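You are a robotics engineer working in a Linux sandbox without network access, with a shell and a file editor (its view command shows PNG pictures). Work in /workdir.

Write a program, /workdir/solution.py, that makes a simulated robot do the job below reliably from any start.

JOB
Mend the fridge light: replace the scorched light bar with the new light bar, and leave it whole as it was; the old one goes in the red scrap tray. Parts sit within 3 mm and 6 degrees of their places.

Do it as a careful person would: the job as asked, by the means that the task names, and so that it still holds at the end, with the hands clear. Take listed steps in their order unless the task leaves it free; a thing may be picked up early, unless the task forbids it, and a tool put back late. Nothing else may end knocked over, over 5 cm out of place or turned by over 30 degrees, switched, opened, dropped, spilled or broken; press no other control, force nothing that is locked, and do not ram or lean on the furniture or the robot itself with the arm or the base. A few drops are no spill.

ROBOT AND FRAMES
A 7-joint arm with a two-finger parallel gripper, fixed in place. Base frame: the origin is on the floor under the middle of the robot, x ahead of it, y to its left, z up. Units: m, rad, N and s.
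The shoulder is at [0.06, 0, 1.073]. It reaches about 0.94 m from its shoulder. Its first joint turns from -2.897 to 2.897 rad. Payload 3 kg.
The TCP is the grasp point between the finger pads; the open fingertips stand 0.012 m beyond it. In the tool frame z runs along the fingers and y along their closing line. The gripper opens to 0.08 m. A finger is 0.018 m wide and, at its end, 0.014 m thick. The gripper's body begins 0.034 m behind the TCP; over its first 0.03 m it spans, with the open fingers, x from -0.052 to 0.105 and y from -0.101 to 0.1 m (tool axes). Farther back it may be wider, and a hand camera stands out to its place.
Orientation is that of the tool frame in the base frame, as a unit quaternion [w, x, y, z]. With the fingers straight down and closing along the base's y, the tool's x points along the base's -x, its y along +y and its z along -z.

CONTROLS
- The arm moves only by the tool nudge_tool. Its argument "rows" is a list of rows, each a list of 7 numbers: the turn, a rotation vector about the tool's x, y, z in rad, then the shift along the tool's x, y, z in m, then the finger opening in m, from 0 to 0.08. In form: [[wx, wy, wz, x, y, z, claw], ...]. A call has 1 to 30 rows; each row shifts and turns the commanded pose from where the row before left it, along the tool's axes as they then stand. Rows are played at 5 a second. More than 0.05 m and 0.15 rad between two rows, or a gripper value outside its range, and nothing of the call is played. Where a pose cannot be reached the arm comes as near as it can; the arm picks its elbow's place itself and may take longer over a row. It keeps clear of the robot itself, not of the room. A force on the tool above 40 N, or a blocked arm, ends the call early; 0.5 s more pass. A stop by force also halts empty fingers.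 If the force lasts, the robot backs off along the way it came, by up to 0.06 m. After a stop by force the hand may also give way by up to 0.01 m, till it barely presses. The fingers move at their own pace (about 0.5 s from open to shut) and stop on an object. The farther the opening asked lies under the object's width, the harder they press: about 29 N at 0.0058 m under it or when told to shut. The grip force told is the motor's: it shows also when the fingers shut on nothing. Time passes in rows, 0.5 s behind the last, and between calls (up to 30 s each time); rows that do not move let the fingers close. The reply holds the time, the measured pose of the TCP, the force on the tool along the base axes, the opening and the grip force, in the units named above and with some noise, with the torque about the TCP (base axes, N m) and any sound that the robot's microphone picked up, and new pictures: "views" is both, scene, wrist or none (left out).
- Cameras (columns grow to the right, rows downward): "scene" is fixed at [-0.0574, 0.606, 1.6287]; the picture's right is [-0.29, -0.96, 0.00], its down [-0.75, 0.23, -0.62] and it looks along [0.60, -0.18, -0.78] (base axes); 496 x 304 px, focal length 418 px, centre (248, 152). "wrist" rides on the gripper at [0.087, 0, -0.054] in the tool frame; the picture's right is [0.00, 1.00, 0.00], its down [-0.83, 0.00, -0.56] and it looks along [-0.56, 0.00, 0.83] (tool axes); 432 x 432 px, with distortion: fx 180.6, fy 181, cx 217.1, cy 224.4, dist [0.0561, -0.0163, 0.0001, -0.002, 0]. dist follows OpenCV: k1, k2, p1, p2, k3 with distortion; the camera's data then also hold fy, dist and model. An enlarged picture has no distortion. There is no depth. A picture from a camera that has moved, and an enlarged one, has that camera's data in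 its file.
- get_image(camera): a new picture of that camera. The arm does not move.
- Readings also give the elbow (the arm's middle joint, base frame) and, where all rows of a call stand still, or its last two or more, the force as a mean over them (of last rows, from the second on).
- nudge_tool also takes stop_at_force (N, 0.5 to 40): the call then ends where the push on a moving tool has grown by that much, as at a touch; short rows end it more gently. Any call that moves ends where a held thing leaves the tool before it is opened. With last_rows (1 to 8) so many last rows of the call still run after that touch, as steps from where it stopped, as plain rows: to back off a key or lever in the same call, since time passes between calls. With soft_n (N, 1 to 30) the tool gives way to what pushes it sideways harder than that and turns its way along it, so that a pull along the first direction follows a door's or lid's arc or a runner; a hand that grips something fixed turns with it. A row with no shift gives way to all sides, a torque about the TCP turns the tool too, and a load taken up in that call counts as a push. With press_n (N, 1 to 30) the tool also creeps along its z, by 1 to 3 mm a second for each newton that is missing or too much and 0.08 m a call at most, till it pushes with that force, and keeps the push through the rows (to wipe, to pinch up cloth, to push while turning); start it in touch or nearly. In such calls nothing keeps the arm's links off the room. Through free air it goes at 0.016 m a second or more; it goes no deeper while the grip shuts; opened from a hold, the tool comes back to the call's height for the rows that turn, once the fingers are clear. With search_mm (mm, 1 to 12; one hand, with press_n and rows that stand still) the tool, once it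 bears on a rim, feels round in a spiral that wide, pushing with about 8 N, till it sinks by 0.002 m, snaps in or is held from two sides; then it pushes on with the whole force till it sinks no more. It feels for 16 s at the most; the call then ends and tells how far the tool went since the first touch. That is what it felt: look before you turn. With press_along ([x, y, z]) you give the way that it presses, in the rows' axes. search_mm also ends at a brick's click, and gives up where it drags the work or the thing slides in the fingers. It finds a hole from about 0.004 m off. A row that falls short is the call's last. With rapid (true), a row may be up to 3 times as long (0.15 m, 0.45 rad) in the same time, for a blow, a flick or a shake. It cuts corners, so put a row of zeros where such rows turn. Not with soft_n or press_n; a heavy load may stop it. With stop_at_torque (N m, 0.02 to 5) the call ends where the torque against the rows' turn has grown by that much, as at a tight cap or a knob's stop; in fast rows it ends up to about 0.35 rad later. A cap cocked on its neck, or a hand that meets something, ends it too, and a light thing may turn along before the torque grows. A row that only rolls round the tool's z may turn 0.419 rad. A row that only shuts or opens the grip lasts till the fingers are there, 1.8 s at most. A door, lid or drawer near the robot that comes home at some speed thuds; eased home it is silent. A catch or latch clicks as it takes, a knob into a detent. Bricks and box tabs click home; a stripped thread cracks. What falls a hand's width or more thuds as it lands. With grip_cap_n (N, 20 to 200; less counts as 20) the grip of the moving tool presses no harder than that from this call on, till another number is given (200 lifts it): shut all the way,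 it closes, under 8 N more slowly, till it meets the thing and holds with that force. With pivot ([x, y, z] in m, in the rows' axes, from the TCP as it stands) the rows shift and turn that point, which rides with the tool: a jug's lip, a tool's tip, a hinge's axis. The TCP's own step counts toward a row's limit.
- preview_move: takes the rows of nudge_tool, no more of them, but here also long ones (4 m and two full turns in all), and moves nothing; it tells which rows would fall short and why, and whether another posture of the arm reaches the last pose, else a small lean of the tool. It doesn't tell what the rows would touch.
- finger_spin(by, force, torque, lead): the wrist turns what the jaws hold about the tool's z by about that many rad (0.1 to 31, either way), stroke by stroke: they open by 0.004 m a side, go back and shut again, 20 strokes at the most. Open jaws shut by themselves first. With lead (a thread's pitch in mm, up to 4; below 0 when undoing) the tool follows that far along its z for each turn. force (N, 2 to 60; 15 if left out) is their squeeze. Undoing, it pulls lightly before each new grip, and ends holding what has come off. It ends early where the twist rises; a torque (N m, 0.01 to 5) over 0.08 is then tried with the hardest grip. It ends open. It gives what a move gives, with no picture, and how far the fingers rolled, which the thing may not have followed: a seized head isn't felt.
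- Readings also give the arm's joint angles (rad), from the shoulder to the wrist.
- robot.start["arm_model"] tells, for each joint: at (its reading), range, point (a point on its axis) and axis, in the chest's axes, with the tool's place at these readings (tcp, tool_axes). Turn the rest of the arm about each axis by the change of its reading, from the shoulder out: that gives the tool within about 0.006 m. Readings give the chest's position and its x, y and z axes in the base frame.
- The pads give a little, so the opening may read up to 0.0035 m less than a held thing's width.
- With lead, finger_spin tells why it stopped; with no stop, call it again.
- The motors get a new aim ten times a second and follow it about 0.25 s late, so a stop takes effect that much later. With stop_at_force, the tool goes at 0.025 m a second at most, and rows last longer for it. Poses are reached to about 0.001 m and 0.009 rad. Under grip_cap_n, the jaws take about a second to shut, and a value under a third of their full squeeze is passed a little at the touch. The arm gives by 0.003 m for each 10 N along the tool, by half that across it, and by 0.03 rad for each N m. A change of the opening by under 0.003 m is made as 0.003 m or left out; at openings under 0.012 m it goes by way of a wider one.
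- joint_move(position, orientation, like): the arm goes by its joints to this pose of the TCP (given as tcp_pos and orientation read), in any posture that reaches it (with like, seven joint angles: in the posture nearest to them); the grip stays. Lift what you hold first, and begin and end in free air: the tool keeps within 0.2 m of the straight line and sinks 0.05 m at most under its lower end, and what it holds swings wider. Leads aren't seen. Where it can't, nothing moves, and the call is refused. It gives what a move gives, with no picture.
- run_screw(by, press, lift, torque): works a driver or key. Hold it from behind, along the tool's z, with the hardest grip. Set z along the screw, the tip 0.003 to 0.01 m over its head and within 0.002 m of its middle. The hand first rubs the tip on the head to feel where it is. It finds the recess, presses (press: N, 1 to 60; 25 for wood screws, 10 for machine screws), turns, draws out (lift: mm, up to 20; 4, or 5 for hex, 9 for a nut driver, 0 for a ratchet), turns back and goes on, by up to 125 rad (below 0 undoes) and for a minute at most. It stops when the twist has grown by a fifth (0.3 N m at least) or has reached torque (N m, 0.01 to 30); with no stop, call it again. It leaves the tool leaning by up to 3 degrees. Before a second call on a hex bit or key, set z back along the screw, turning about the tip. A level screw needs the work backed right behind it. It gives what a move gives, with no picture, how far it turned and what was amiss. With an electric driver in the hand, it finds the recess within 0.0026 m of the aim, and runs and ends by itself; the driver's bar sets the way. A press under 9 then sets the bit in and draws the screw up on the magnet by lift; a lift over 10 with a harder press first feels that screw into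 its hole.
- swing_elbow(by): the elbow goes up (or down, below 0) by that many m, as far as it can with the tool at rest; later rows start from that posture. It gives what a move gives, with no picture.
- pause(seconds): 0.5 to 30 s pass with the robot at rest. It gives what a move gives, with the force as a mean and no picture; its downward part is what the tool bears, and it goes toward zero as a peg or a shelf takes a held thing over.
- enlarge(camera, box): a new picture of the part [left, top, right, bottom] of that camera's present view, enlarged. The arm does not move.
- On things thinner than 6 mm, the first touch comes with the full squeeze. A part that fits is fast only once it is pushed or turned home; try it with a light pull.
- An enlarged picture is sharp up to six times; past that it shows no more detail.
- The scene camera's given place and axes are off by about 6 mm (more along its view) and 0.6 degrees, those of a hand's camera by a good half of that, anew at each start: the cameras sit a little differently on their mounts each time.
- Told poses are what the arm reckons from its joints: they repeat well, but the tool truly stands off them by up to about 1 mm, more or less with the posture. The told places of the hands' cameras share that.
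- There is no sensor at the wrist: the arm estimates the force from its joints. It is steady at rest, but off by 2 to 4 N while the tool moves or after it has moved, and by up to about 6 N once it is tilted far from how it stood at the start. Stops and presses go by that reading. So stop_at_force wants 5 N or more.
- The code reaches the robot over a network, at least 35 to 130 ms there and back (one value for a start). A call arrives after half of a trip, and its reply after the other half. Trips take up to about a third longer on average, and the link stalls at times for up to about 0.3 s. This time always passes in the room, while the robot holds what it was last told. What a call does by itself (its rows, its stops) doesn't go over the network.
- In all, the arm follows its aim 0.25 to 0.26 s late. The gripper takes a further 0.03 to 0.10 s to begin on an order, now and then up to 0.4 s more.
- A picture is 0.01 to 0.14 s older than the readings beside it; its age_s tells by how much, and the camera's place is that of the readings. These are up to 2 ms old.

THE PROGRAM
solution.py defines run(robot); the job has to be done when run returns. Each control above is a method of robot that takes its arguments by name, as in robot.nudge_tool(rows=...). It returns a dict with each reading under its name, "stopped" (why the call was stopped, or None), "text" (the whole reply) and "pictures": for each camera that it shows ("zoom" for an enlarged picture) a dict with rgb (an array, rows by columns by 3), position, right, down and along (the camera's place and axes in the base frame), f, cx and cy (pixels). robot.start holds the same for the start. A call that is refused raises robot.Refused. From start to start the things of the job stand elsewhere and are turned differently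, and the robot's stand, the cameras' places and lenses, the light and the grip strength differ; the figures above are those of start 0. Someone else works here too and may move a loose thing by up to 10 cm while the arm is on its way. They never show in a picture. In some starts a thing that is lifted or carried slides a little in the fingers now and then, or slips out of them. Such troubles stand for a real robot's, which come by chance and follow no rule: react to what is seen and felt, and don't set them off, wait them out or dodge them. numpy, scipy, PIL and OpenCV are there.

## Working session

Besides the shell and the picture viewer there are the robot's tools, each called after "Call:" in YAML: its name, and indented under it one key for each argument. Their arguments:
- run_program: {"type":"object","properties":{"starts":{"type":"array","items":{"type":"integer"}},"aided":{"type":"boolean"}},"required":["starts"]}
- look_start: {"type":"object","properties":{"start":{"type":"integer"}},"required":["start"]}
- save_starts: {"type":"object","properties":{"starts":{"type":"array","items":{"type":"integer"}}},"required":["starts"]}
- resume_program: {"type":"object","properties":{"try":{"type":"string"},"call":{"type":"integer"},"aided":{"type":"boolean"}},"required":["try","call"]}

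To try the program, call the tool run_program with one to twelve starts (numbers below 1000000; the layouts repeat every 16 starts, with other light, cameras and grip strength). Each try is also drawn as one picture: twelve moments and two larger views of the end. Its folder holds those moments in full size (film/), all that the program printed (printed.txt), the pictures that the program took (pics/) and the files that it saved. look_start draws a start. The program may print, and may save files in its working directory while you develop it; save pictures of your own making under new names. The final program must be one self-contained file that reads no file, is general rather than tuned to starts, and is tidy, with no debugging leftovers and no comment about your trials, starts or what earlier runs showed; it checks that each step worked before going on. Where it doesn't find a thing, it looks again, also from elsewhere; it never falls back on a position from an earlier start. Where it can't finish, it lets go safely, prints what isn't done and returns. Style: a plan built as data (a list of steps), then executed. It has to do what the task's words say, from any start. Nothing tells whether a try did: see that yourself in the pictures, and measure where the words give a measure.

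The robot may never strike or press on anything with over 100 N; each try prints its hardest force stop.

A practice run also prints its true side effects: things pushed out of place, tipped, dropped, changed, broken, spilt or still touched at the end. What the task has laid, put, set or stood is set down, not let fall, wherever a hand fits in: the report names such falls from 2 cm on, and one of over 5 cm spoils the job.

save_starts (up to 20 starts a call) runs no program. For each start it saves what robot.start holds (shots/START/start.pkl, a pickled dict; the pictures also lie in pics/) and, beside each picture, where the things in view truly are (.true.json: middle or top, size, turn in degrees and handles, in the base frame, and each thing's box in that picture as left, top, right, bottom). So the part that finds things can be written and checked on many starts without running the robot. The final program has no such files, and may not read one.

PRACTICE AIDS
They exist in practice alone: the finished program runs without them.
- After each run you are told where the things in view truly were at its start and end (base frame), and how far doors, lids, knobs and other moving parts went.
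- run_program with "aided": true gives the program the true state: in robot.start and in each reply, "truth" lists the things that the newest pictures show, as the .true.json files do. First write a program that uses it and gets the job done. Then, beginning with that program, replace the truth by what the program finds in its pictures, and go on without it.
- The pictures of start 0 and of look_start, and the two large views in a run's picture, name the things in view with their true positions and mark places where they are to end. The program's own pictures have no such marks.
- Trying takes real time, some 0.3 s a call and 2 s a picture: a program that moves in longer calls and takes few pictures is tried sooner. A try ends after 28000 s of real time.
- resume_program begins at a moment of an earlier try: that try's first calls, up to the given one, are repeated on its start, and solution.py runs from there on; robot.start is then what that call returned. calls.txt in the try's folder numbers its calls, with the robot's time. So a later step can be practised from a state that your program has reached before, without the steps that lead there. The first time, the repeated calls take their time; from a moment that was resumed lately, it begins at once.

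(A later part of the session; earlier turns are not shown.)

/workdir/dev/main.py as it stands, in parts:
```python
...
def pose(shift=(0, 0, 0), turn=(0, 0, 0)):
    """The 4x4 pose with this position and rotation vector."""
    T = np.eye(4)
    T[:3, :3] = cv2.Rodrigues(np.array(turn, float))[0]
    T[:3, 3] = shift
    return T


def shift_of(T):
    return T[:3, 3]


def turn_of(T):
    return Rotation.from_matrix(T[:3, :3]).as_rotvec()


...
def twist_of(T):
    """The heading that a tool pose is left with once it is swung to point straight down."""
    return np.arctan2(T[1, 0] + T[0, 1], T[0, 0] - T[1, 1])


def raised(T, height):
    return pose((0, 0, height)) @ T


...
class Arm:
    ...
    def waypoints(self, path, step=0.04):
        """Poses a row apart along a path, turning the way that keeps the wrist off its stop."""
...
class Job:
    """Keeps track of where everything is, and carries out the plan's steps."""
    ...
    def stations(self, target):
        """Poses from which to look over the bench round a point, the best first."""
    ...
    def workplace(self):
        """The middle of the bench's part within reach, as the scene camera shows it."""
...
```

```bash
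cd /workdir && cat dev/src/d_arm.py && cat dev/src/x_probe.py && cat dev/mk.sh
```

```text
# ---------------------------------------------------------------- moving

class Arm:
    """Turns paths of tool poses into rows, and knows roughly what the arm can reach."""

    GRIP_FORCE = 40
    GIVE = 0.00015  # m for each N across the tool
    UPPER_ARM, FOREARM, FOREARM_CRANK, FULL_STRETCH = 0.327, 0.393, 0.21, 0.719
    WRIST_DEPTH, WRIST_OFFSET = 0.207, 0.088

    def __init__(self, robot):
        self.robot, self.reading = robot, robot.start
        self.aim, self.claw = self.at, WIDE_OPEN
        self.snapped = False  # set when a push fit is heard going home
        model = robot.start["arm_model"]
        self.shoulder = np.add(robot.start["chest position"], model["point"][0])
        self.roll_range = model["range"][-1]

    @property
    def at(self):
        w, x, y, z = self.reading["orientation"]
        return pose(self.reading["tcp_pos"], Rotation.from_quat([x, y, z, w]).as_rotvec())

    @property
    def width(self):
        return self.reading["width"]

    def polar(self, point):
        """A point's distance from the arm's axis, and its bearing."""
        x, y = (point - self.shoulder)[:2]
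        return np.hypot(x, y), np.arctan2(y, x)

    def posture(self, T):
        """For a tool pose with the elbow up: the reach to spare, and the last joint's angle.

        Reach also ends where the hand lines up with the forearm: there the elbow is thrown out.
        """
        flange = (shift_of(T) - self.shoulder) @ T[:3, :3] - (0, 0, self.WRIST_DEPTH)
        wrist = T[:3, :3] @ (flange - (*flange[:2] * self.WRIST_OFFSET / norm(flange[:2]), 0))
        stretch = norm(wrist)
        corner = (stretch + (self.FOREARM ** 2 - self.UPPER_ARM ** 2) / stretch) / 2 / self.FOREARM
        slope = np.arccos(min(corner, 1)) - np.arcsin(wrist[2] / stretch) + self.FOREARM_CRANK
        forearm = pose(turn=(0, 0, np.arctan2(wrist[1], wrist[0]))) @ pose(turn=(0, slope, 0))
        (x, _, _), (y, _, _), (_, aside, up) = T[:3, :3].T @ forearm[:3, :3]
        off_line = self.WRIST_DEPTH * (0.6 * abs(aside) - up) - 0.005
        low = np.mean(self.roll_range) - np.pi
        return (min(self.FULL_STRETCH - stretch, off_line),
                (np.arctan2(y, -x) - low) % (2 * np.pi) + low)

    def reaches(self, T, spare=0.0, spare_roll=0.1):
        """Whether the arm can take this tool pose with so much reach and roll to spare."""
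        (left, roll), (low, high) = self.posture(T), self.roll_range
        return left > spare and low + spare_roll < roll < high - spare_roll

    def easier(self, T):
        """This tool pose or its half turn, whichever leaves the last joint more play."""
        return min(T, T @ pose(turn=(0, 0, np.pi)),
                   key=lambda at: abs(self.posture(at)[1] - np.mean(self.roll_range)))

    def routes(self, goal):
        """Paths that go up, across and down to a pose, the lowest and the most direct first."""
        low, high = sorted((self.aim[2, 3], goal[2, 3]))
        for top in (*np.arange(high, low - 0.001, -0.03), *span(high + 0.015, high + 0.3, 0.015)):
            ends = [raised(T, top - T[2, 3]) for T in (self.aim, goal)]
            across = self.waypoints(ends)
            middle = across[len(across) // 2 + 1]
            inward = (self.shoulder - shift_of(middle)) * (0.15, 0.15, 0)
            for detour in ([], [pose(inward) @ middle], [pose(2 * inward) @ middle],
                           [pose(shift_of(T), (0, 0, twist_of(T))) @ DOWN for T in ends]):
                path = [ends[0], *detour, ends[1], goal]
                yield [T for T, last in zip(path, [self.aim, *path])
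                       if not np.allclose(T, last, atol=0.002)] or [goal]

    def waypoints(self, path, step=0.04):
        """Poses a row apart along a path, turning the way that keeps the wrist off its stop."""
        def split(T):
            heading = twist_of(T)
            wanted = self.polar(shift_of(T))[1] + np.pi - self.posture(T)[1]
            heading += 2 * np.pi * np.round((wanted - heading) / (2 * np.pi))
            return heading, pose(turn=turn_of(pose(turn=(0, 0, -heading)) @ T))

        poses = []
        for start, end in zip([self.aim, *path], path):
            (heading, lean), (end_heading, end_lean) = split(start), split(end)
            shift, swing = shift_of(end) - shift_of(start), end_heading - heading
            tilt = turn_of(inv(lean) @ end_lean)
            rows = int(np.ceil(max(norm(shift) / step, (abs(swing) + norm(tilt)) / 0.13, 1)))
            poses += poses[-1:]
            poses += [pose(shift_of(start) + t * shift, (0, 0, heading + t * swing))
                      @ lean @ pose(turn=t * tilt) for t in np.arange(1, rows + 1) / rows]
        return poses

    def play(self, poses, **options):
        """Send poses as rows and keep track of the commanded pose; False if the arm stopped."""
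        for first in range(0, len(poses), 30):
            batch = [self.aim, *poses[first:first + 30]]
            steps = [inv(a) @ b for a, b in zip(batch, batch[1:])]
            rows = [[*turn_of(step).tolist(), *shift_of(step).tolist(), float(self.claw)]
                    for step in steps]
            self.reading = self.robot.nudge_tool(rows=rows, grip_cap_n=self.GRIP_FORCE, **options)
            self.snapped |= "snap" in self.reading.get("heard", "")
            if self.reading["stopped"]:
                nearest = min(batch, key=lambda T: norm(shift_of(T - self.at)))
                self.aim = raised(nearest, self.at[2, 3] - nearest[2, 3])
                return False
            self.aim = self.at if "out of reach" in self.reading["text"] else batch[-1]
            if norm(shift_of(self.aim - batch[-1])) > 0.004:
                return False
        return True

    def follow(self, *path, step=0.04, **options):
        """Go through these poses in rows of this length; False if the arm stopped."""
        return self.play(self.waypoints(path, step), **options)

    def feel_towards(self, T, step=0.002):
        """Move slowly to a pose; True if something is touched on the way."""
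        return not self.follow(T, step=step, stop_at_force=6)

    def set_fingers(self, opening, rows=2):
        self.claw = opening
        if not self.play([self.aim] * rows):
            self.play([self.aim] * rows)

    def glide(self, *path, step=0.04):
        """Follow a path through free air, and learn there how the commanded pose has drifted."""
        if not self.follow(*path, step=step):
            if "held thing" not in (self.reading["stopped"] or ""):
                with suppress(self.robot.Refused):
                    self.reading = self.robot.swing_elbow(by=0.2)
            raise Setback("the arm was stopped on its way")
        drift = inv(self.aim) @ self.at
        shift, turn = shift_of(drift), turn_of(drift)
        self.aim = self.aim @ pose(shift * (1 if norm(shift) > 0.0015 else 0.35),
                                   turn * (1 if norm(turn) > 0.012 else 0.2))

    def unfold(self, T):
        """Go to a pose joint by joint, ending with the elbow straight up; False if it fails."""
        x, y, z, w = Rotation.from_matrix(T[:3, :3]).as_quat().tolist()
        like = np.array([self.polar(shift_of(T))[1], 0, 0, 2, 0, 1.2, self.posture(T)[1]])
        with suppress(self.robot.Refused):
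            self.reading = self.robot.joint_move(
                position=shift_of(T).tolist(), orientation=[w, x, y, z], like=like.tolist())
            self.aim = self.at
        return norm(shift_of(self.at - T)) < 0.01

    def press(self):
        """Push along the fingers till it snaps, yielding to the side load if need be."""
        aside = np.zeros(3)
        for force in (27, 30, 30):
            self.play([pose(aside) @ self.aim] * 6, press_n=force)
            if self.snapped:
                break
            aside = np.multiply(self.reading["force"], (self.GIVE, self.GIVE, 0))
        self.aim = raised(self.aim, self.at[2, 3] - self.aim[2, 3])

    def rub_towards(self, T):
        """Bear down lightly while moving across to over a pose."""
        self.follow(T, step=0.005, press_n=8)
        self.aim = raised(self.aim, self.at[2, 3] - self.aim[2, 3])

    def feel_for_hole(self):
        """Bear down lightly and spiral round until what is held sinks in."""
        self.play([self.aim] * 2, press_n=8, search_mm=3)
        self.aim = pose(shift_of(self.at) - shift_of(self.aim)) @ self.aim

def run(robot):
    j = Job(robot); arm = j.arm
    def show(tag):
        r = arm.reading; print(tag, np.round(r['tcp_pos'], 3), np.round(r['joint angles'], 2), np.round(r['elbow'], 2), [x[:160] for x in r['text'].split('\n') if 'reach' in x])
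    show('start')
    print(robot.start['arm_model']['range'])
    T = next(j.stations(j.workplace())); print('station', np.round(shift_of(T), 3))
    def preview(*path):
        ps = [arm.aim, *arm.waypoints(path)][:31]; st = [inv(a) @ b for a, b in zip(ps, ps[1:])]
        r = robot.preview_move(rows=[[*turn_of(s).tolist(), *shift_of(s).tolist(), 0.08] for s in st]); print('pv', list(r), r['text'][:420])
    preview(T)
    for k in range(2):
        arm.reading = robot.swing_elbow(by=0.2); show('swing')
    preview(T)
    for W in arm.waypoints([T])[1::3]:
        arm.follow(W); show('go')
#!/bin/bash
cd /workdir/dev/src
cat a_head.py b_models.py c_vision.py d_arm.py e_job.py > ../main.py
if [ "$1" = final ]; then cp ../main.py /workdir/solution.py; else cat ../main.py z_debug.py $1 > /workdir/solution.py; fi
cd /workdir && python3 -c "import solution" && wc -l dev/main.py
```

```bash
cd /workdir && cat dev/src/e_job.py
```

```text
# ---------------------------------------------------------------- the job

@dataclass(eq=False)
class Thing:
    """One thing on the bench, and what is known of it."""
    name: str
    kind: Kind
    seat: np.ndarray = None  # where it belongs, in the jig's frame
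    pose: np.ndarray = None  # where it was last seen or left
    lost: bool = False       # known not to be there any more
    upset: bool = False      # it may have toppled, or be leaning on something
    sighting: View = None    # the view in which it was last found
    misfits: int = 0         # how often it would not go into its seat

    def solids(self):
        return [moved(self.pose, solid) for solid in self.kind.bulk]


# How far a fit may stray from its guess: along and about a thing's x, y and z.
LEVEL = (0.02, 0.02, 0.01, 0.002, 0.002, 0.2)
LYING = (0.02, 0.02, 0.0005, 0.002, 0.002, 0.2)
FIXED = (0.001, 0.001, 0.00001, 0.00001, 0.00001, 0.005)
SEATED = (0.002, 0.001, 0.00002, 0.0002, 0.0002, 0.01)
GRIPPED = (0.003, 0.00002, 0.003, 0.0002, 0.05, 0.0002)
ASKEW = (0.005, 0.001, 0.005, 0.05, 0.1, 0.05)
LEANING = (0.005, 0.005, 0.003, 0.1, 0.1, 0.1)


class Job:
    """Keeps track of where everything is, and carries out the plan's steps."""

    USUAL_BENCH_HEIGHT = 0.74  # a first guess only: the jig is then measured and touched
    HOVER = 0.052              # how far over a grasp or a resting place the hand stops to look
    HEADROOM = 0.014           # how much room is left round the hand and its load on the way
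    NUDGES = [(0, 0), (0, 0), (0.001, 0), (0, 0), (-0.001, 0), (0, 0.001), (0, -0.001)]

    def __init__(self, robot):
        self.robot = robot
        self.arm = Arm(robot)
        self.eye = Eye(robot, self.arm)
        self.jig, self.tray = Thing("jig", COVERED_JIG), Thing("scrap tray", TRAY)
        self.leaflet = Thing("leaflet", LEAFLET)
        self.parts = {name: Thing(name, kind, pose(at)) for name, (kind, at) in SEATS.items()}
        self.bench = self.USUAL_BENCH_HEIGHT
        self.map = None     # where the bench is bare
        self.held = None    # the part in the hand
        self.grip = None    # its pose in the tool's frame
        self.sure = False   # whether that pose has been borne out by a picture
        self.off_centre = 0.0  # how far to one side the camera shows a part between the fingers
        self.met = {}       # where the hand first met each of the light's parts
        self.blocked = []   # resting places that turned out not to be free

    # ---- room to move

    def others(self, *but):
        """The things that are known to stand about, apart from these and the one held."""
        things = [self.jig, self.tray, self.leaflet, *self.parts.values()]
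        return [t for t in things if not (t.pose is None or t.lost or t in (self.held, *but))]

    def gap(self, points, things):
        """The least distance from the points to these things; below zero inside one."""
        gaps = [1.0]
        for thing in things:
            local = moved(inv(thing.pose), points)
            gaps += [(local @ planes[:, :3].T + planes[:, 3]).max(1).min()
                     for planes in thing.kind.bounds]
        return min(gaps)

    def clearance(self, poses, opening, loaded=False):
        """The least room that the hand, with what it holds if loaded, has at these poses."""
        load = [moved(self.grip, self.held.kind.skin)] if loaded and self.held else []
        bulky, points = np.vstack([HAND_BODY, *load]), np.vstack([hand_points(opening), *load])
        return min(min(moved(T, bulky)[:, 2].min() for T in poses) - self.bench,
                   self.gap(np.vstack([moved(T, points) for T in poses]), self.others()))

    def usable(self, T, opening, margin, spare=0.0):
        """Whether the hand can come straight down to this pose."""
        way = [raised(T, height) for height in (0, self.HOVER / 2, self.HOVER)]
        return (all(self.arm.reaches(at, spare) for at in way)
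                and self.clearance(way, opening) > margin)

    def travel(self, goal, opening=None):
        """Go up, across and down to a pose, by the lowest way that is clear."""
        arm = self.arm
        arm.claw = arm.claw if opening is None else opening
        width = max(arm.width, arm.claw)
        if self.clearance([arm.aim], width, loaded=True) < 0:
            arm.glide(raised(arm.aim, 0.03), step=0.01)
        margin = min(self.HEADROOM, self.clearance([arm.aim, goal], width, loaded=True) - 0.001)
        ample = min(0.01, *(arm.posture(T)[0] for T in (arm.aim, goal))) - 0.002
        for spare, path in itertools.product((ample, -0.004), arm.routes(goal)):
            way = arm.waypoints(path, step=0.015)
            if (all(arm.reaches(T, spare, -0.1) for T in way)
                    and self.clearance(way, width, loaded=True) > margin):
                return arm.glide(*path, goal, step=0.02 if self.held else 0.04)
        raise Setback("there is no clear way for the hand")

    def carry(self, goal):
        """Take the held part to a pose, by the robot's side of the jig if it leaves or enters it.

        Falling onto the pins, a long part could glance off to where the arm does not reach.
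        """
        jig = self.jig.pose
        near = np.sign(moved(inv(jig), self.arm.shoulder)[1])
        for over, away, order in ((self.arm.aim, goal, 1), (goal, self.arm.aim, -1)):
            x, y, _ = shift_of(away - over) @ jig[:3, :3]
            on_jig = norm((over @ self.grip - jig)[:2, 3]) < 0.02
            if on_jig and abs(x) > max(0.05, 1.4 * near * y):
                for along in (0, np.clip(x, -0.17, 0.17))[::order]:
                    via = pose(jig[:3, :3] @ (along, 0.065 * near, 0)) @ over
                    if self.usable(via, self.arm.width, self.HEADROOM, 0.01):
                        self.travel(via)
        self.travel(goal)

    # ---- finding things

    def stations(self, target):
        """Poses from which to look over the bench round a point, the best first."""
        distance, bearing = self.arm.polar(target)
        for inward, swing, height in ((0.1, 0, 0.36), (0, 0.25, 0.3), (0, -0.25, 0.3),
                                      (0.2, 0, 0.33), (0.1, 0.7, 0.38), (0.1, -0.7, 0.38)):
            radius, angle = np.clip(distance - inward, 0.42, 0.7), bearing + swing
            x, y = self.arm.shoulder[:2] + radius * np.array([np.cos(angle), np.sin(angle)])
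            upright = pose((x, y, self.bench + height), (0, 0, angle + np.pi))
            yield upright @ pose(turn=(0, 0.22, 0)) @ DOWN

    def screens(self, thing):
        """The solids that may hide parts of a thing."""
        solids = [solid for other in self.others(thing) for solid in other.solids()]
        if self.held and self.held is not thing:
            solids.append(moved(self.arm.at @ self.grip, self.held.kind.box))
        return solids

    def measure(self, thing, views, guesses, slack, reach, enough=0.5):
        """Update a thing's pose if it shows near a guess and, if in doubt, which way up it is.

        Returns how well it shows, or 0 if that is not enough.
        """
        in_doubt = thing.upset and thing.kind in thing.kind.postures and slack is not SEATED
        upright, best = thing.kind.postures[0], 0.0
        for kind in thing.kind.postures if in_doubt else [thing.kind]:
            starts = [guess @ pose(turn=(0, 0, 2 * np.pi * k / kind.headings))
                      for guess in guesses for k in range(kind.headings)]
            found, support = fit_pose(views, kind, starts, slack, reach, self.screens(thing))
            if in_doubt and other_bar(views[-1], kind, found):
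                break
            solid = slack is LYING or slack is LEANING and upright is not COVER
            in_jig = solid and self.gap(moved(raised(found, 0.006), kind.skin), [self.jig]) < -0.005
            if support > max(enough, best + 0.02) and not in_jig:
                if in_doubt and upright in TELLERS:
                    kind, found = TELLERS[upright](views[-1], kind, found)
                thing.kind, thing.pose, thing.lost, best = kind, found, False, support
            if best > (0.97 if upright is CLIP else 0.6):
                break
        return best

    def search(self, thing, view, target):
        """Take a close look at each place where a view's colours suggest that a thing may be."""
        kind, others, best = thing.kind, self.others(thing), 0.0
        level = kind.sketch[0][1][0, 2]
        chart = Chart(view, (*target[:2], self.bench + level), 0.55)
        for score, x, y, heading in chart.matches(
                kind.sketch, [0] if kind is CLIP else np.arange(0, np.pi, 0.1), 8):
            guess = pose((x, y, self.bench), (0, 0, heading))
            if kind is CLIP:  # it lies on the first thing that the line of sight meets
                sight = np.linspace(shift_of(view.camera) - (0, 0, level), shift_of(guess), 150)
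                solid = [t for t in self.others(self.leaflet) if t.kind not in CLIP.postures]
                guess = pose(next((p for p in sight if self.gap([p], solid) < 0), sight[-1]))
            if (best < 0.75 and score > 0.04 and self.gap([moved(guess, (0, 0, level))], others) > 0
                    and all(norm(shift_of(t.pose - guess)) > 0.012 for t in others)):
                close = self.eye.shoot(moved(guess, np.vstack(kind.bulk)))
                shifts = grid((0, 0.12, -0.12), (0, 0.2, -0.2), [0])[:1 if kind is CLIP else 9]
                guesses = [guess @ pose(shift * kind.size) for shift in shifts]
                slack = LEVEL if thing is self.jig else LYING
                support = self.measure(thing, [close], guesses, slack, 0.012, max(best, 0.5))
                if support:
                    thing.sighting, best = close, support
        return best

    def gauge(self, clip):
        """Tell how high a clip lies by where on its first line of sight it shows from here."""
        towards = shift_of(clip.sighting.camera - clip.pose)
        guesses = [pose(towards * rise / towards[2]) @ clip.pose
                   for rise in sorted(span(-0.03, 0.04, 0.01), key=abs)]
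        views = clip.sighting, self.eye.shoot(np.vstack([moved(T, CLIP.box) for T in guesses]))
        found, _ = fit_pose(views, clip.kind, guesses, LEVEL, 0.004, self.screens(clip))
        if abs(found[2, 3] - clip.pose[2, 3]) > 0.004:
            clip.pose = found

    def rummage(self, part, views):
        """Look for a long part that may have fallen onto something, round where it was lost."""
        middle = levelled(part.pose)
        middle[2, 3] = self.bench + 0.035
        views.append(self.eye.shoot(moved(middle, block(0.36, 0.16, -0.035, 0.05))))
        if len(views) < 2:
            return False
        guesses = [self.jig.pose @ part.seat, *scour(views[-2:], part.kind, middle)]
        return self.measure(part, views[-2:], guesses, LEANING, 0.004, enough=0.55)

    def spot_leaflet(self, view):
        """Find the leaflet, which faces the robot from behind the work, so as to keep off it."""
        middle = moved(view.tool, (-0.1, 0, 0.4))
        chart = Chart(view, (*middle[:2], self.bench), 0.6, cell=0.005)
        turns = self.arm.polar(middle)[1] - np.pi / 2 + np.arange(-1.2, 1.2, 0.05)
        (score, x, y, heading), = chart.matches(LEAFLET.sketch, turns, 1)
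        if score > (0.5 if self.leaflet.pose is None else 0.72):
            guess = pose((x, y, self.bench), (0, 0, heading))
            self.leaflet.pose = fit_pose([view], LEAFLET, [guess], LYING, 0.02)[0]

    def look_around(self, target):
        """Views of the bench round a point, from one station after another."""
        for station in self.stations(target):
            try:
                self.travel(station, None if self.held else WIDE_OPEN)
            except Setback:
                if self.held:
                    self.check_grip()
                free = not self.held and self.arm.at[2, 3] > self.bench + 0.24
                if not (free and self.arm.unfold(station)):  # it may be in its own way
                    continue
            view = self.eye.shoot()
            self.spot_leaflet(view)
            if self.map:
                self.map.add(view)
            yield view

    def hunt(self, things, target):
        """Look for things from one station after another till they are found."""
        views = []
        for view in self.look_around(target):
            things = [thing for thing in things if not (
                self.search(thing, view, target)
                or thing.upset and thing.kind is not CLIP and self.rummage(thing, views))]
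            if not things:
                return
        raise Stuck("could not find the " + " and the ".join(thing.name for thing in things))

    def workplace(self):
        """The middle of the bench's part within reach, as the scene camera shows it."""
        picture = self.robot.start["pictures"]["scene"]
        view = View(picture, white_balance(picture["rgb"]))
        chart = Chart(view, (*self.arm.shoulder[:2], self.bench), 0.8, cell=0.01)
        rows, columns = np.nonzero(chart.likeness("bench", unseen=0) > 0.5)
        points = chart.origin + chart.cell * np.c_[columns, rows, 0 * rows]
        points = points[norm((points - self.arm.shoulder)[:, :2], axis=1) < 0.8]
        return points.mean(0) if len(points) else shift_of(self.arm.at)

    def over_jig(self, turn=0.0, back=0.0):
        """The tool pose from which the light is looked at."""
        return self.jig.pose @ pose((0, 0, 0.125), (0, 0, turn)) @ pose((-back, 0, 0)) @ DOWN

    def place_jig(self, found):
        """Take this for the jig's pose, with the light as it is at the start."""
        self.jig.pose, self.bench = self.arm.easier(levelled(found) @ DOWN) @ DOWN, found[2, 3]
        for part in self.parts.values():
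            if part.kind is not NEW_BAR:
                part.pose = self.jig.pose @ part.seat

    def calibrate(self):
        """Fix the camera's mounting and the jig's pose by three views and a touch on the cover."""
        arm, outline = self.arm, moved(self.jig.pose, COVERED_JIG.shape.corners)
        views = [self.eye.shoot(outline)]
        for turns in ((-1.5, -1.1, -0.7), (1.5, 1.1, 0.7), (0,)):
            poses = [self.over_jig(turn, back * bool(turn)) for back in (0.04, 0) for turn in turns]
            poses = [T for T in poses if arm.reaches(T) and self.clearance([T], WIDE_OPEN) > 0.01]
            if poses:
                self.travel(poses[0], WIDE_OPEN)
                views.append(self.eye.shoot(outline))
        if not poses:
            raise Stuck("the light is out of reach")
        cover = self.parts["cover"]
        top = cover.seat[2, 3] + COVER.size[2] + FINGERTIP
        arm.claw = 0.02
        touched = (arm.feel_towards(self.jig.pose @ pose((0, 0, top + 0.008)) @ DOWN, step=0.005)
                   or arm.feel_towards(self.jig.pose @ pose((0, 0, top - 0.015)) @ DOWN))
        jig = raised(self.jig.pose, arm.at[2, 3] - top - self.bench)
< truncated lines 278-489 >
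...k(f"there is no room to lay the {self.held.name} down")

    def tray_spot(self):
        """The most level pose on the tray's floor at which the hand can let the held bar go."""
        kind = self.held.kind
        options = grid((0, 0.012, -0.012), (0, 0.009, -0.009), (0, 0.15, -0.15),
                       np.linspace(-0.32, 0.32, 9), np.linspace(-0.32, 0.32, 9))
        costs = abs(options) @ (1 / 0.03, 1 / 0.02, 1 / 0.3, 1 / 0.08, 1 / 0.04)
        for x, y, skew, roll, pitch in options[costs.argsort()]:
            lean = pose(turn=(0, 0, skew)) @ pose(turn=(roll, 0, 0)) @ pose(turn=(0, pitch, 0))
            lowest = moved(lean, kind.box)[:, 2].min()
            spots = [self.tray.pose @ pose((x, y, TRAY_FLOOR[2] - lowest), (0, 0, turn)) @ lean
                     for turn in (0, np.pi)]
            for spot in sorted(spots, key=lambda T: -T[:3, 0] @ self.jig.pose[:3, 0]):
                if (self.usable(spot @ inv(self.grip), kind.opening - 0.004, 0.004, 0.006)
                        and self.gap(moved(spot, kind.skin), self.others()) > 0.003):
                    return spot
        raise Stuck("the scrap tray cannot be reached")

    # ---- handling parts

    def check_grip(self):
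        """Notice by the fingers' opening when the part is not, or no longer, between them."""
        part = self.held
        if abs(self.arm.width + 0.001 - part.kind.size[1]) > 0.0035:
            last, seat = self.arm.at @ self.grip, self.jig.pose @ part.seat
            part.lost, part.upset = norm((last - seat)[:2, 3]) > 0.01, True
            part.pose, self.held = last if part.lost else seat, None
            self.arm.set_fingers(part.kind.opening)
            raise Setback(f"the {part.name} is not in the hand")

    def inspect_grip(self):
        """Measure how the held part sits between the fingers, in which it may have slid."""
        self.check_grip()
        part, kind = self.held, self.held.kind
        view = self.eye.shoot(moved(self.arm.at @ self.grip, kind.box))
        expected = view.tool @ pose((0, self.off_centre, 0)) @ self.grip
        screens = self.screens(part)
        slack = GRIPPED if self.off_centre else (GRIPPED[0], 0.0005, *GRIPPED[2:])
        near = [expected @ pose((x, 0, z)) for x, z in
                ((0, 0), (0.0012, 0), (-0.0012, 0), (0, 0.0012), (0, -0.0012))]
        found, support = fit_pose([view], kind, near, slack, 0.002, screens)
        plain = support > 0.75
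        if not plain:
            far = [expected @ pose((x, 0, z), (0, pitch, 0)) for x, z, pitch in
                   grid((0, 0.005, -0.005, 0.01, -0.01), (0, -0.005), (0, 0.12, -0.12))]
            other, better = fit_pose([view], kind, far, ASKEW, 0.004, screens)
            if better > support + 0.12:
                found, support = other, better
        self.sure = support > 0.55
        if self.sure:
            shown = inv(view.tool) @ found
            _, aside, _ = moved(shown, shift_of(inv(shown)) * (1, 0, 1))
            self.grip = pose((0, -aside, 0)) @ shown  # the fingers centre it, however it shows
            self.off_centre = self.off_centre or plain * aside

    def lift_for(self, part):
        """How far over its seat a part is clear of the pins and, if it is the cover, the clips."""
        top = self.parts["first clip"].seat[2, 3] + CLIP.size[2] if part.kind is COVER else PIN_TOP
        return top + self.HEADROOM - part.seat[2, 3]

    def pick(self, part):
        """Grip a part and lift it clear, drawing it slowly out of its seat if it is in it."""
        arm, kind = self.arm, part.kind
        grasp, opening = self.grasp_for(part)
        seated = self.seated(part)
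        self.travel(raised(grasp, 0.03 if seated else self.HOVER), opening)
        if arm.feel_towards(grasp, step=0.005):
            blocked = arm.at[2, 3] - grasp[2, 3] > 0.003
            arm.follow(raised(arm.aim, self.HOVER if blocked else 0.001))
            if blocked:
                raise Setback(f"something is in the way of the {part.name}")
        arm.set_fingers(0.0, rows=5)
        grip = inv(arm.at) @ part.pose
        pitch, turn = np.arctan2(grip[0, 2], -grip[2, 2]), 0.0
        if kind.righted and not kind.round:
            turn = np.round(np.arctan2(-grip[1, 0], -grip[1, 1]) / (np.pi / 2)) * np.pi / 2
        centred = shift_of(grip) * (1, 0, 1)
        self.grip = pose(centred, (0, -pitch, 0)) @ DOWN @ pose(turn=(0, 0, turn))
        self.held, self.sure = part, kind.round or abs(grip[1, 1]) > 0.997
        top = raised(grasp, self.lift_for(part) if seated else self.HOVER)
        try:
            self.check_grip()
            if seated:
                self.met.setdefault(part.name, shift_of(arm.at @ self.grip))
                arm.follow(raised(grasp, 0.016), step=0.003)
        finally:
            arm.glide(top, step=0.015)
        self.check_grip()

    def fish(self, clip):
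        """Slide a clip to the middle of the reflector's slot, and there take it by its top."""
        arm, rails = self.arm, clip.seat[2, 3] + FINGERTIP
        grasp = arm.easier(self.jig.pose @ pose((0, 0, rails), (0, 0, np.pi / 2)) @ DOWN)
        aside = self.jig.pose[:3, 0] * (inv(self.jig.pose) @ clip.pose)[0, 3]
        self.travel(raised(pose(aside) @ grasp, 0.025), 0.0)
        arm.feel_towards(pose(aside) @ grasp)
        arm.rub_towards(pose(-aside) @ arm.aim)
        arm.glide(raised(grasp, 0.025), step=0.01)
        arm.set_fingers(0.045)
        arm.feel_towards(raised(grasp, -0.002))
        arm.set_fingers(0.0, rows=5)
        self.held, self.sure, clip.kind = clip, False, CLIP
        self.grip = pose((0, 0, FINGERTIP + 0.009)) @ DOWN
        arm.glide(raised(grasp, 0.035), step=0.005)
        self.check_grip()

    def let_go(self, opening, then):
        """Open the fingers, draw them straight up and go on to a pose."""
        self.held.pose, self.held = self.arm.at @ self.grip, None
        self.arm.set_fingers(opening)
        self.arm.glide(raised(self.arm.aim, 0.04), step=0.02)
        self.arm.glide(then)

    def lay(self, spot, opening):
        """Lower the held part to a resting place until it is felt to bear, and let go."""
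        arm, part = self.arm, self.held
        self.carry(raised(spot @ inv(self.grip), self.HOVER))
        if not part.kind.righted:
            self.inspect_grip()
        goal = spot @ inv(self.grip)
        if not arm.feel_towards(raised(goal, 0.005), step=0.005):
            arm.feel_towards(raised(goal, -0.008))
        self.check_grip()
        if arm.at[2, 3] - goal[2, 3] > 0.005:
            self.blocked.append(spot)
            arm.follow(raised(goal, self.HOVER))
            raise Setback(f"something lies where the {part.name} was to go")
        self.let_go(opening, raised(goal, self.HOVER))
        part.kind, part.pose = self.settled(part.kind, part.pose)
        part.pose = raised(part.pose, TRAY_FLOOR[2] * self.lies(part, "tray"))

    def way_out(self, part):
        """Where to set the shut fingertips on a part, and how to draw it to have room and reach."""
        kind, others = part.kind, self.others(part)
        skin, hand = moved(part.pose, kind.skin), hand_points(kind.opening)
        least = [(other, min(self.gap(skin, [other]), 0.002) - 0.002) for other in others]
        over = pose(moved(part.pose, (0, 0, kind.size[2])), (0, 0, heading_of(part.pose)))
        places = np.multiply((0, 0.35, -0.35), kind.size[0])
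        pitches = sorted(np.linspace(-0.75, 0.75, 7), key=abs)
        options = grid(places, pitches, (0, 0.005, -0.005), np.arange(12) / 6)
        tops = [over @ pose((x, y, 0.005), (0, 0, turn * np.pi)) @ tool_over(pitch, 0)
                @ pose((-0.009 * np.sign(pitch), 0, -FINGERTIP)) for x, pitch, y, turn in options]
        tops = [T for T in tops if self.usable(T, 0, 0.002, 0.004)][:12]
        ways = []
        for shift in grid(span(-0.09, 0.09, 0.015), span(-0.09, 0.09, 0.015), [0]):
            swept = np.vstack([skin + t * shift for t in span(0, 1, 0.1)])
            if (shift.any() and self.map.room(skin + shift)[1].min() > 0.03
                    and all(self.gap(swept, [other]) > gap for other, gap in least)):
                holds = [pose(shift) @ over @ pose((x, 0, kind.grip_z - kind.size[2])) @ DOWN
                         for x in places]
                room = max(min(self.gap(moved(T, hand), others), self.arm.posture(T)[0], 0.012)
                           for T in holds)
                ways += [(room - 0.08 * norm(shift), top, shift)
                         for top in tops if self.usable(pose(shift) @ top, 0, 0.002)]
        if not ways:
            raise Stuck(f"the {part.name} cannot be reached")
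        return max(ways, key=lambda way: way[0])[1:]

    def drag(self, part):
        """Draw a part that the fingers cannot take to where they can, under their tips."""
        arm, (top, shift) = self.arm, self.way_out(part)
        self.travel(raised(top, self.HOVER), 0.0)
        touched = arm.feel_towards(top, step=0.005) or arm.feel_towards(raised(top, -0.015))
        if touched and arm.at[2, 3] < top[2, 3] + 0.003:
            arm.rub_towards(pose(shift) @ arm.aim)
            part.pose = pose(shift) @ part.pose
        part.lost = True
        arm.glide(raised(arm.aim, self.HOVER), step=0.02)

    def seat_for_hand(self, part):
        """A part's seat, brought into line with where the hand met the two clips on their pins."""
        first, second = moved(inv(self.jig.pose), [self.met["first clip"], self.met["second clip"]])
        aside, skew = (first + second)[1] / 2, (first - second)[1] / (PINS[0] - PINS[1])
        return self.jig.pose @ pose((0, aside, 0), (0, 0, skew)) @ part.seat

    def fit(self):
        """Lower the held part into its seat, push it home if it is a push fit, and let go."""
        arm, part = self.arm, self.held
        seat = self.seat_for_hand(part)
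        above = raised(seat, self.lift_for(part))
        self.carry(above @ inv(self.grip))
        self.inspect_grip()
        if not self.plainly_held():
            raise Setback(f"the {part.name} sits badly in the hand")
        goal = seat @ pose((*self.NUDGES[part.misfits % len(self.NUDGES)], 0)) @ inv(self.grip)
        entry = 0.003 if part.kind in (COVER, DIFFUSER) else PIN_TOP - part.seat[2, 3]

        def height():
            self.check_grip()
            return arm.at[2, 3] - goal[2, 3]

        arm.snapped = False
        if not (arm.feel_towards(raised(goal, entry + 0.004), step=0.005)
                or arm.feel_towards(raised(goal, 0.004), step=0.004)):
            arm.feel_towards(raised(goal, -0.006))
        bears = 0.0045 if part.kind.snaps else 0.0015
        if bears < height() < entry + 0.003:
            arm.feel_for_hole()
        if part.kind.snaps and height() < bears:
            arm.press()
        if not (arm.snapped if part.kind.snaps else height() < bears):
            part.misfits += 1
            if part.misfits % 3 == 0:  # have it laid down, looked over and taken afresh
                self.sure, part.upset = False, True
            arm.glide(raised(arm.aim, 0.025), step=0.01)  # the arm first takes up what it has given
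            arm.glide(above @ inv(self.grip), step=0.01)
            raise Setback(f"the {part.name} does not go into its seat")
        self.let_go(part.kind.opening, self.over_jig())
        part.pose = self.jig.pose @ part.seat

    def plainly_held(self):
        """Whether the grip is good enough to fit the part with."""
        kind = self.held.kind
        x, _, z = shift_of(inv(self.grip))
        return (self.sure and not kind.righted and abs(x) < 0.003 + 0.13 * kind.size[0]
                and -0.0015 < z - kind.grip_z < 0.005
                and (abs(turn_of(self.grip @ DOWN)) < (0.02, 0.11, 0.02)).all())

    def move(self, name, goal):
        """Bring a part to the bench, the tray or its seat, and see that it lies there."""
        part = self.parts[name]
        if self.held:
            self.check_grip()
        else:
            try:
                self.find(part)
                if goal == "bench" and self.lies(part, goal):
                    return
                (self.fish if self.sunk(part) else self.pick)(part)
            except Crowded:
                if goal == "tray" and self.lies(part, goal):
                    return
                self.drag(part)
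                raise
        if goal == "seat" and self.plainly_held():
            self.fit()
        elif goal == "tray":
            self.find(self.tray)
            self.lay(self.tray_spot(), part.kind.opening - 0.004)
        else:
            self.lay(self.free_spot(), part.kind.opening)
        if part.kind.righted or not (self.glance(part) and self.lies(part, goal)):
            raise Setback(f"the {name} does not lie right")

    def check_light(self):
        """Look through the cover at the diffuser, which only lies in place; refit it if need be."""
        self.travel(self.over_jig(), WIDE_OPEN)
        view = self.eye.shoot(moved(self.jig.pose, JIG.box))
        if fit_pose([view], DIFFUSER, [self.parts["diffuser"].pose], SEATED, 0.002)[1] < 0.2:
            for name, goal in (("cover", "bench"), ("diffuser", "seat"), ("cover", "seat")):
                self.carry_out("move", name, goal)
            raise Setback("the diffuser does not show under the cover")

    def carry_out(self, action, *arguments):
        """Do a step of the plan, taking it up again from where things stand after a setback."""
        for _ in range(ATTEMPTS - 1):
            with suppress(Setback):
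                return getattr(self, action)(*arguments)
        return getattr(self, action)(*arguments)

    def withdraw(self):
        """Leave the hand empty and well above the bench."""
        arm = self.arm
        for _ in range(3):
            with suppress(Setback, Stuck):
                if self.held:
                    self.check_grip()
                    self.lay(self.free_spot(), self.held.kind.opening)
        with suppress(Setback):
            if self.held:
                start = arm.aim
                arm.feel_towards(raised(start, self.bench - start[2, 3]), step=0.005)
                self.let_go(self.held.kind.opening, start)
        with suppress(Setback):
            if self.jig.pose is not None:
                self.travel(next(self.stations(shift_of(self.jig.pose))), WIDE_OPEN)


def run(robot):
    """Carry out the plan step by step, and end with the hand empty and clear."""
    job = Job(robot)
    for number, (_, *step) in enumerate(PLAN):
        try:
            job.carry_out(*step)
        except Exception as trouble:  # whatever it is, the hand still has to be left safe
            print(f"Stopped: {trouble}.")
            print("Not done: " + "; ".join(step[0] for step in PLAN[number:]) + ".")
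            break
    else:
        print("The light is mended and the scorched bar is in the scrap tray.")
    with suppress(robot.Refused):
        job.withdraw()
```

```bash
cd /workdir && cat > dev/src/x_probe.py <<'EOF'

def run(robot):
    j = Job(robot); arm = j.arm
    def show(tag):
        r = arm.reading; print(tag, np.round(r['tcp_pos'], 3), np.round(r['joint angles'], 2), np.round(r['elbow'], 2))
    show('start')
    T = next(j.stations(j.workplace())); print('station', np.round(shift_of(T), 3), twist_of(T))
    A = arm.aim
    def preview(tag, *path):
        ps = [arm.aim, *arm.waypoints(path, 0.1)]
        ps = ps[::2] + [ps[-1]] if len(ps) > 30 else ps
        st = [inv(a) @ b for a, b in zip(ps, ps[1:])][:30]
        try:
            r = robot.preview_move(rows=[[*turn_of(s).tolist(), *shift_of(s).tolist(), 0.08] for s in st])
        except robot.Refused as e:
            print(tag, 'refused', e); return
        print(tag, len(st), r['would fall short'] if len(str(r['would fall short'])) < 70 else str(r['would fall short'])[:70])
        return r
    r = preview('direct', T); print(r)
    def at(p, R): 
        M = R.copy(); M[:3, 3] = p; return M
    pa, pt = shift_of(A), shift_of(T)
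    out = (pa - arm.shoulder) * (1, 1, 0); out /= norm(out)
    preview('shift then turn', at(pt, A), T)
    preview('turn then shift', at(pa, T), T)
    for dz in (-0.15, -0.08, 0.08, 0.15, 0.25):
        preview(f'dz {dz}', raised(A, dz), raised(T, dz), T)
        preview(f'dz {dz} shift, turn', raised(A, dz), raised(at(pt, A), dz), raised(T, dz), T)
    for o in (0.08, 0.15, 0.25):
        B = pose(out * o) @ A
        preview(f'out {o}', B, T)
        preview(f'out {o} shift, turn', B, at(pt, A), T)
        outt = (pt - arm.shoulder) * (1, 1, 0); outt /= norm(outt)
        preview(f'out both {o}', B, pose(outt * o) @ T, T)
    for y in (-0.6, 0.6, 1.2, 2.0):
        preview(f'yaw {y}', at(pa, pose(turn=(0, 0, y)) @ A), T)
EOF
dev/mk.sh x_probe.py
```

```text
1641 dev/main.py
```

Call:
run_program:
  starts: [1128,3128]

```text
start 1128: the program ran to its end; ended at 3 s after 26 calls; force stops 0; side effects: none; picture: runs/062_start1128/film.png
truly, at the start (base frame, m): new light bar middle [0.43, 0.579, 0.746], turned 43.0 degrees; reflector middle [0.131, 0.626, 0.792], turned -45.0 degrees; diffuser middle [0.131, 0.626, 0.802], turned -45.0 degrees; push clip middle [0.091, 0.665, 0.804], turned -45.0 degrees; push clip middle [0.17, 0.586, 0.804], turned -45.0 degrees; light cover middle [0.131, 0.626, 0.795], turned -45.0 degrees; scorched light bar middle [0.131, 0.626, 0.78], turned -45.0 degrees; red scrap tray top [0.27, 0.483, 0.744], turned -147.0 degrees
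truly, at the end (base frame, m): new light bar middle [0.43, 0.579, 0.746], turned 43.0 degrees; reflector middle [0.131, 0.626, 0.792], turned -45.0 degrees; diffuser middle [0.131, 0.626, 0.802], turned -45.0 degrees; push clip middle [0.091, 0.665, 0.804], turned -45.0 degrees; push clip middle [0.17, 0.586, 0.804], turned -45.0 degrees; light cover middle [0.131, 0.626, 0.795], turned -45.0 degrees; scorched light bar middle [0.131, 0.626, 0.78], turned -45.0 degrees; red scrap tray top [0.27, 0.483, 0.744], turned -147.0 degrees
m would meet the robot's body; short by 0.044 m and 0.105 rad; another posture of the arm reaches the last pose)", 'would fall short': "row 3, 4, 5, 6, 7, 8, 9, 10 (row 3: the arm would meet the robot's body; short by 0.044 m and 0.105 rad; another posture of the arm reaches the last pose)", 'pictures': {}}
shift then turn 16 row 1, 2, 3, 4, 5, 6, 7, 8, 9, 10, 11, 12, 13, 14, 15, 16 (row 1: the 
turn then shift 16 row 13, 14, 15, 16 (row 13: the arm would meet the robot's body; short
dz -0.15 16 row 6, 7, 8, 9, 10, 11, 12, 13, 14, 15, 16 (row 6: the arm would meet 
dz -0.15 shift, turn 22 row 5, 6, 7, 8, 9, 10, 11, 12, 13, 14, 15, 16, 17, 18, 19, 20, 21, 22 
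dz -0.08 14 row 5, 6, 7, 8, 9, 10, 11, 12, 13, 14 (row 5: the arm would meet the r
dz -0.08 shift, turn 20 row 4, 5, 6, 7, 8, 9, 10, 11, 12, 13, 14, 15, 16, 17, 18, 19, 20 (row 
dz 0.08 14 row 4, 5, 6, 7, 8, 9, 10, 11, 12, 13, 14 (row 4: the arm would meet th
dz 0.08 shift, turn 20 row 3, 4, 5, 6, 7, 8, 9, 10, 11, 12, 13, 14, 15, 16, 17, 18, 19, 20 (r
dz 0.15 16 row 2, 3, 5, 6, 7, 8, 9, 10, 11, 12, 13, 14, 15, 16 (row 2: the arm wo
dz 0.15 shift, turn 22 row 2, 3, 4, 5, 6, 7, 8, 9, 10, 11, 12, 13, 14, 15, 16, 17, 18, 19, 20
dz 0.25 18 row 2, 3, 4, 5, 6, 7, 8, 9, 10, 11, 12, 13, 14, 15, 16, 17, 18 (row 2:
dz 0.25 shift, turn 24 row 2, 3, 4, 5, 6, 7, 8, 9, 10, 11, 12, 13, 14, 15, 16, 17, 18, 19, 20
out 0.08 12 row 5, 6, 7, 8, 9, 10, 11, 12 (row 5: the arm would meet the robot's b
out 0.08 shift, turn 18 row 4, 5, 6, 7, 8, 9, 10, 11, 12, 13, 14, 15, 16, 17, 18 (row 4: the a
out both 0.08 14 row 6, 7, 8, 9, 10, 11, 12, 13, 14 (row 6: the arm would meet the robo
out 0.15 13 row 8, 9, 10, 11, 12, 13 (row 8: the arm would meet the robot's body; 
out 0.15 shift, turn 20 row 6, 7, 8, 9, 10, 11, 12, 13, 14, 15, 16, 17, 18, 19, 20 (row 6: the
out both 0.15 16 row 7, 8, 9, 10, 11, 12, 13, 14, 15, 16 (row 7: the arm would meet the
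out 0.25 14 row 3, 4, 5, 6, 10, 11, 12, 13, 14 (row 3: the arm would meet the robo
out 0.25 shift, turn 21 row 3, 4, 5, 7, 8, 9, 10, 11, 12, 13, 14, 15, 16, 17, 18, 19, 20, 21 (
out both 0.25 18 row 3, 4, 5, 6, 7, 8, 9, 10, 11, 12, 13, 14, 15, 16, 17, 18 (row 3: th
yaw -0.6 30 row 21, 22, 23, 24, 25, 26, 27, 28, 29, 30 (row 21: the arm would meet
yaw 0.6 12 row 8, 9, 10, 11, 12 (row 8: the arm would meet the robot's body; shor
yaw 1.2 16 row 12, 13, 14, 15, 16 (row 12: the arm would meet the robot's body; s
yaw 2.0 26 row 19, 20, 21, 22, 23, 24, 25, 26 (row 19: the arm would meet the rob

start 3128: the program ran to its end; ended at 2 s after 26 calls; force stops 0; side effects: none; picture: runs/062_start3128/film.png
truly, at the start (base frame, m): new light bar middle [0.43, 0.579, 0.746], turned 43.0 degrees; reflector middle [0.131, 0.626, 0.792], turned -45.0 degrees; diffuser middle [0.131, 0.626, 0.802], turned -45.0 degrees; push clip middle [0.091, 0.665, 0.804], turned -45.0 degrees; push clip middle [0.17, 0.586, 0.804], turned -45.0 degrees; light cover middle [0.131, 0.626, 0.795], turned -45.0 degrees; scorched light bar middle [0.131, 0.626, 0.78], turned -45.0 degrees; red scrap tray top [0.27, 0.483, 0.744], turned -147.0 degrees
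truly, at the end (base frame, m): new light bar middle [0.43, 0.579, 0.746], turned 43.0 degrees; reflector middle [0.131, 0.626, 0.792], turned -45.0 degrees; diffuser middle [0.131, 0.626, 0.802], turned -45.0 degrees; push clip middle [0.091, 0.665, 0.804], turned -45.0 degrees; push clip middle [0.17, 0.586, 0.804], turned -45.0 degrees; light cover middle [0.131, 0.626, 0.795], turned -45.0 degrees; scorched light bar middle [0.131, 0.626, 0.78], turned -45.0 degrees; red scrap tray top [0.27, 0.483, 0.744], turned -147.0 degrees
m would meet the robot's body; short by 0.009 m and 0.017 rad; another posture of the arm reaches the last pose)", 'would fall short': "row 3, 4, 5, 6, 7, 8, 9, 10 (row 3: the arm would meet the robot's body; short by 0.009 m and 0.017 rad; another posture of the arm reaches the last pose)", 'pictures': {}}
shift then turn 16 row 2, 3, 4, 5, 6, 7, 8, 9, 10, 11, 12, 13, 14, 15, 16 (row 2: the arm
turn then shift 16 row 10, 11, 12, 13, 14, 15, 16 (row 10: the arm would meet the robot's
dz -0.15 16 row 7, 8, 9, 10, 11, 12, 13, 14, 15, 16 (row 7: the arm would meet the
dz -0.15 shift, turn 22 row 5, 6, 7, 8, 9, 10, 11, 12, 13, 14, 15, 16, 17, 18, 19, 20, 21, 22 
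dz -0.08 14 row 6, 7, 8, 9, 10, 11, 12, 13, 14 (row 6: the arm would meet the robo
dz -0.08 shift, turn 20 row 4, 5, 6, 7, 8, 9, 10, 11, 12, 13, 14, 15, 16, 17, 18, 19, 20 (row 
dz 0.08 14 row 5, 6, 7, 8, 9, 10, 11, 12, 13, 14 (row 5: the arm would meet the r
dz 0.08 shift, turn 20 row 4, 5, 6, 7, 8, 9, 10, 11, 12, 13, 14, 15, 16, 17, 18, 19, 20 (row 
dz 0.15 16 row 2, 3, 4, 5, 6, 7, 8, 9, 10, 11, 12, 13, 14, 15, 16 (row 2: the arm
dz 0.15 shift, turn 22 row 2, 3, 4, 5, 6, 7, 8, 9, 10, 11, 12, 13, 14, 15, 16, 17, 18, 19, 20
dz 0.25 18 row 2, 3, 4, 5, 6, 7, 8, 9, 10, 11, 12, 13, 14, 15, 16, 17, 18 (row 2:
dz 0.25 shift, turn 24 row 2, 3, 4, 5, 6, 7, 8, 9, 10, 11, 12, 13, 14, 15, 16, 17, 18, 19, 20
out 0.08 12 row 6, 7, 8, 9, 10, 11, 12 (row 6: the arm would meet the robot's body
out 0.08 shift, turn 19 row 4, 5, 6, 7, 8, 9, 10, 11, 12, 13, 14, 15, 16, 17, 18, 19 (row 4: t
out both 0.08 14 row 5, 6, 7, 8, 9, 10, 11, 12, 13, 14 (row 5: the arm would meet the r
out 0.15 13 row 7, 8, 9, 10, 11, 12, 13 (row 7: the arm would meet the robot's bod
out 0.15 shift, turn 20 row 5, 6, 7, 8, 9, 10, 11, 12, 13, 14, 15, 16, 17, 18, 19, 20 (row 5: 
out both 0.15 16 row 8, 9, 10, 11, 12, 13, 14, 15, 16 (row 8: the arm would meet the ro
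out 0.25 14 row 3, 4, 9, 10, 11, 12, 13, 14 (row 3: the arm would meet the robot's
out 0.25 shift, turn 22 row 3, 4, 8, 9, 10, 11, 12, 13, 14, 15, 16, 17, 18, 19, 20, 21, 22 (ro
out both 0.25 18 row 3, 4, 5, 6, 7, 8, 9, 10, 11, 12, 13, 14, 15, 16, 17, 18 (row 3: th
yaw -0.6 30 row 22, 23, 24, 25, 26, 27, 28, 29, 30 (row 22: the arm would meet the
yaw 0.6 11 row 8, 9, 10, 11 (row 8: the arm would meet the robot's body; short by
yaw 1.2 16 row 13, 14, 15, 16 (row 13: the arm would meet the robot's body; short
yaw 2.0 27 row 20, 21, 22, 23, 24, 25, 26, 27 (row 20: the arm would meet the rob
```

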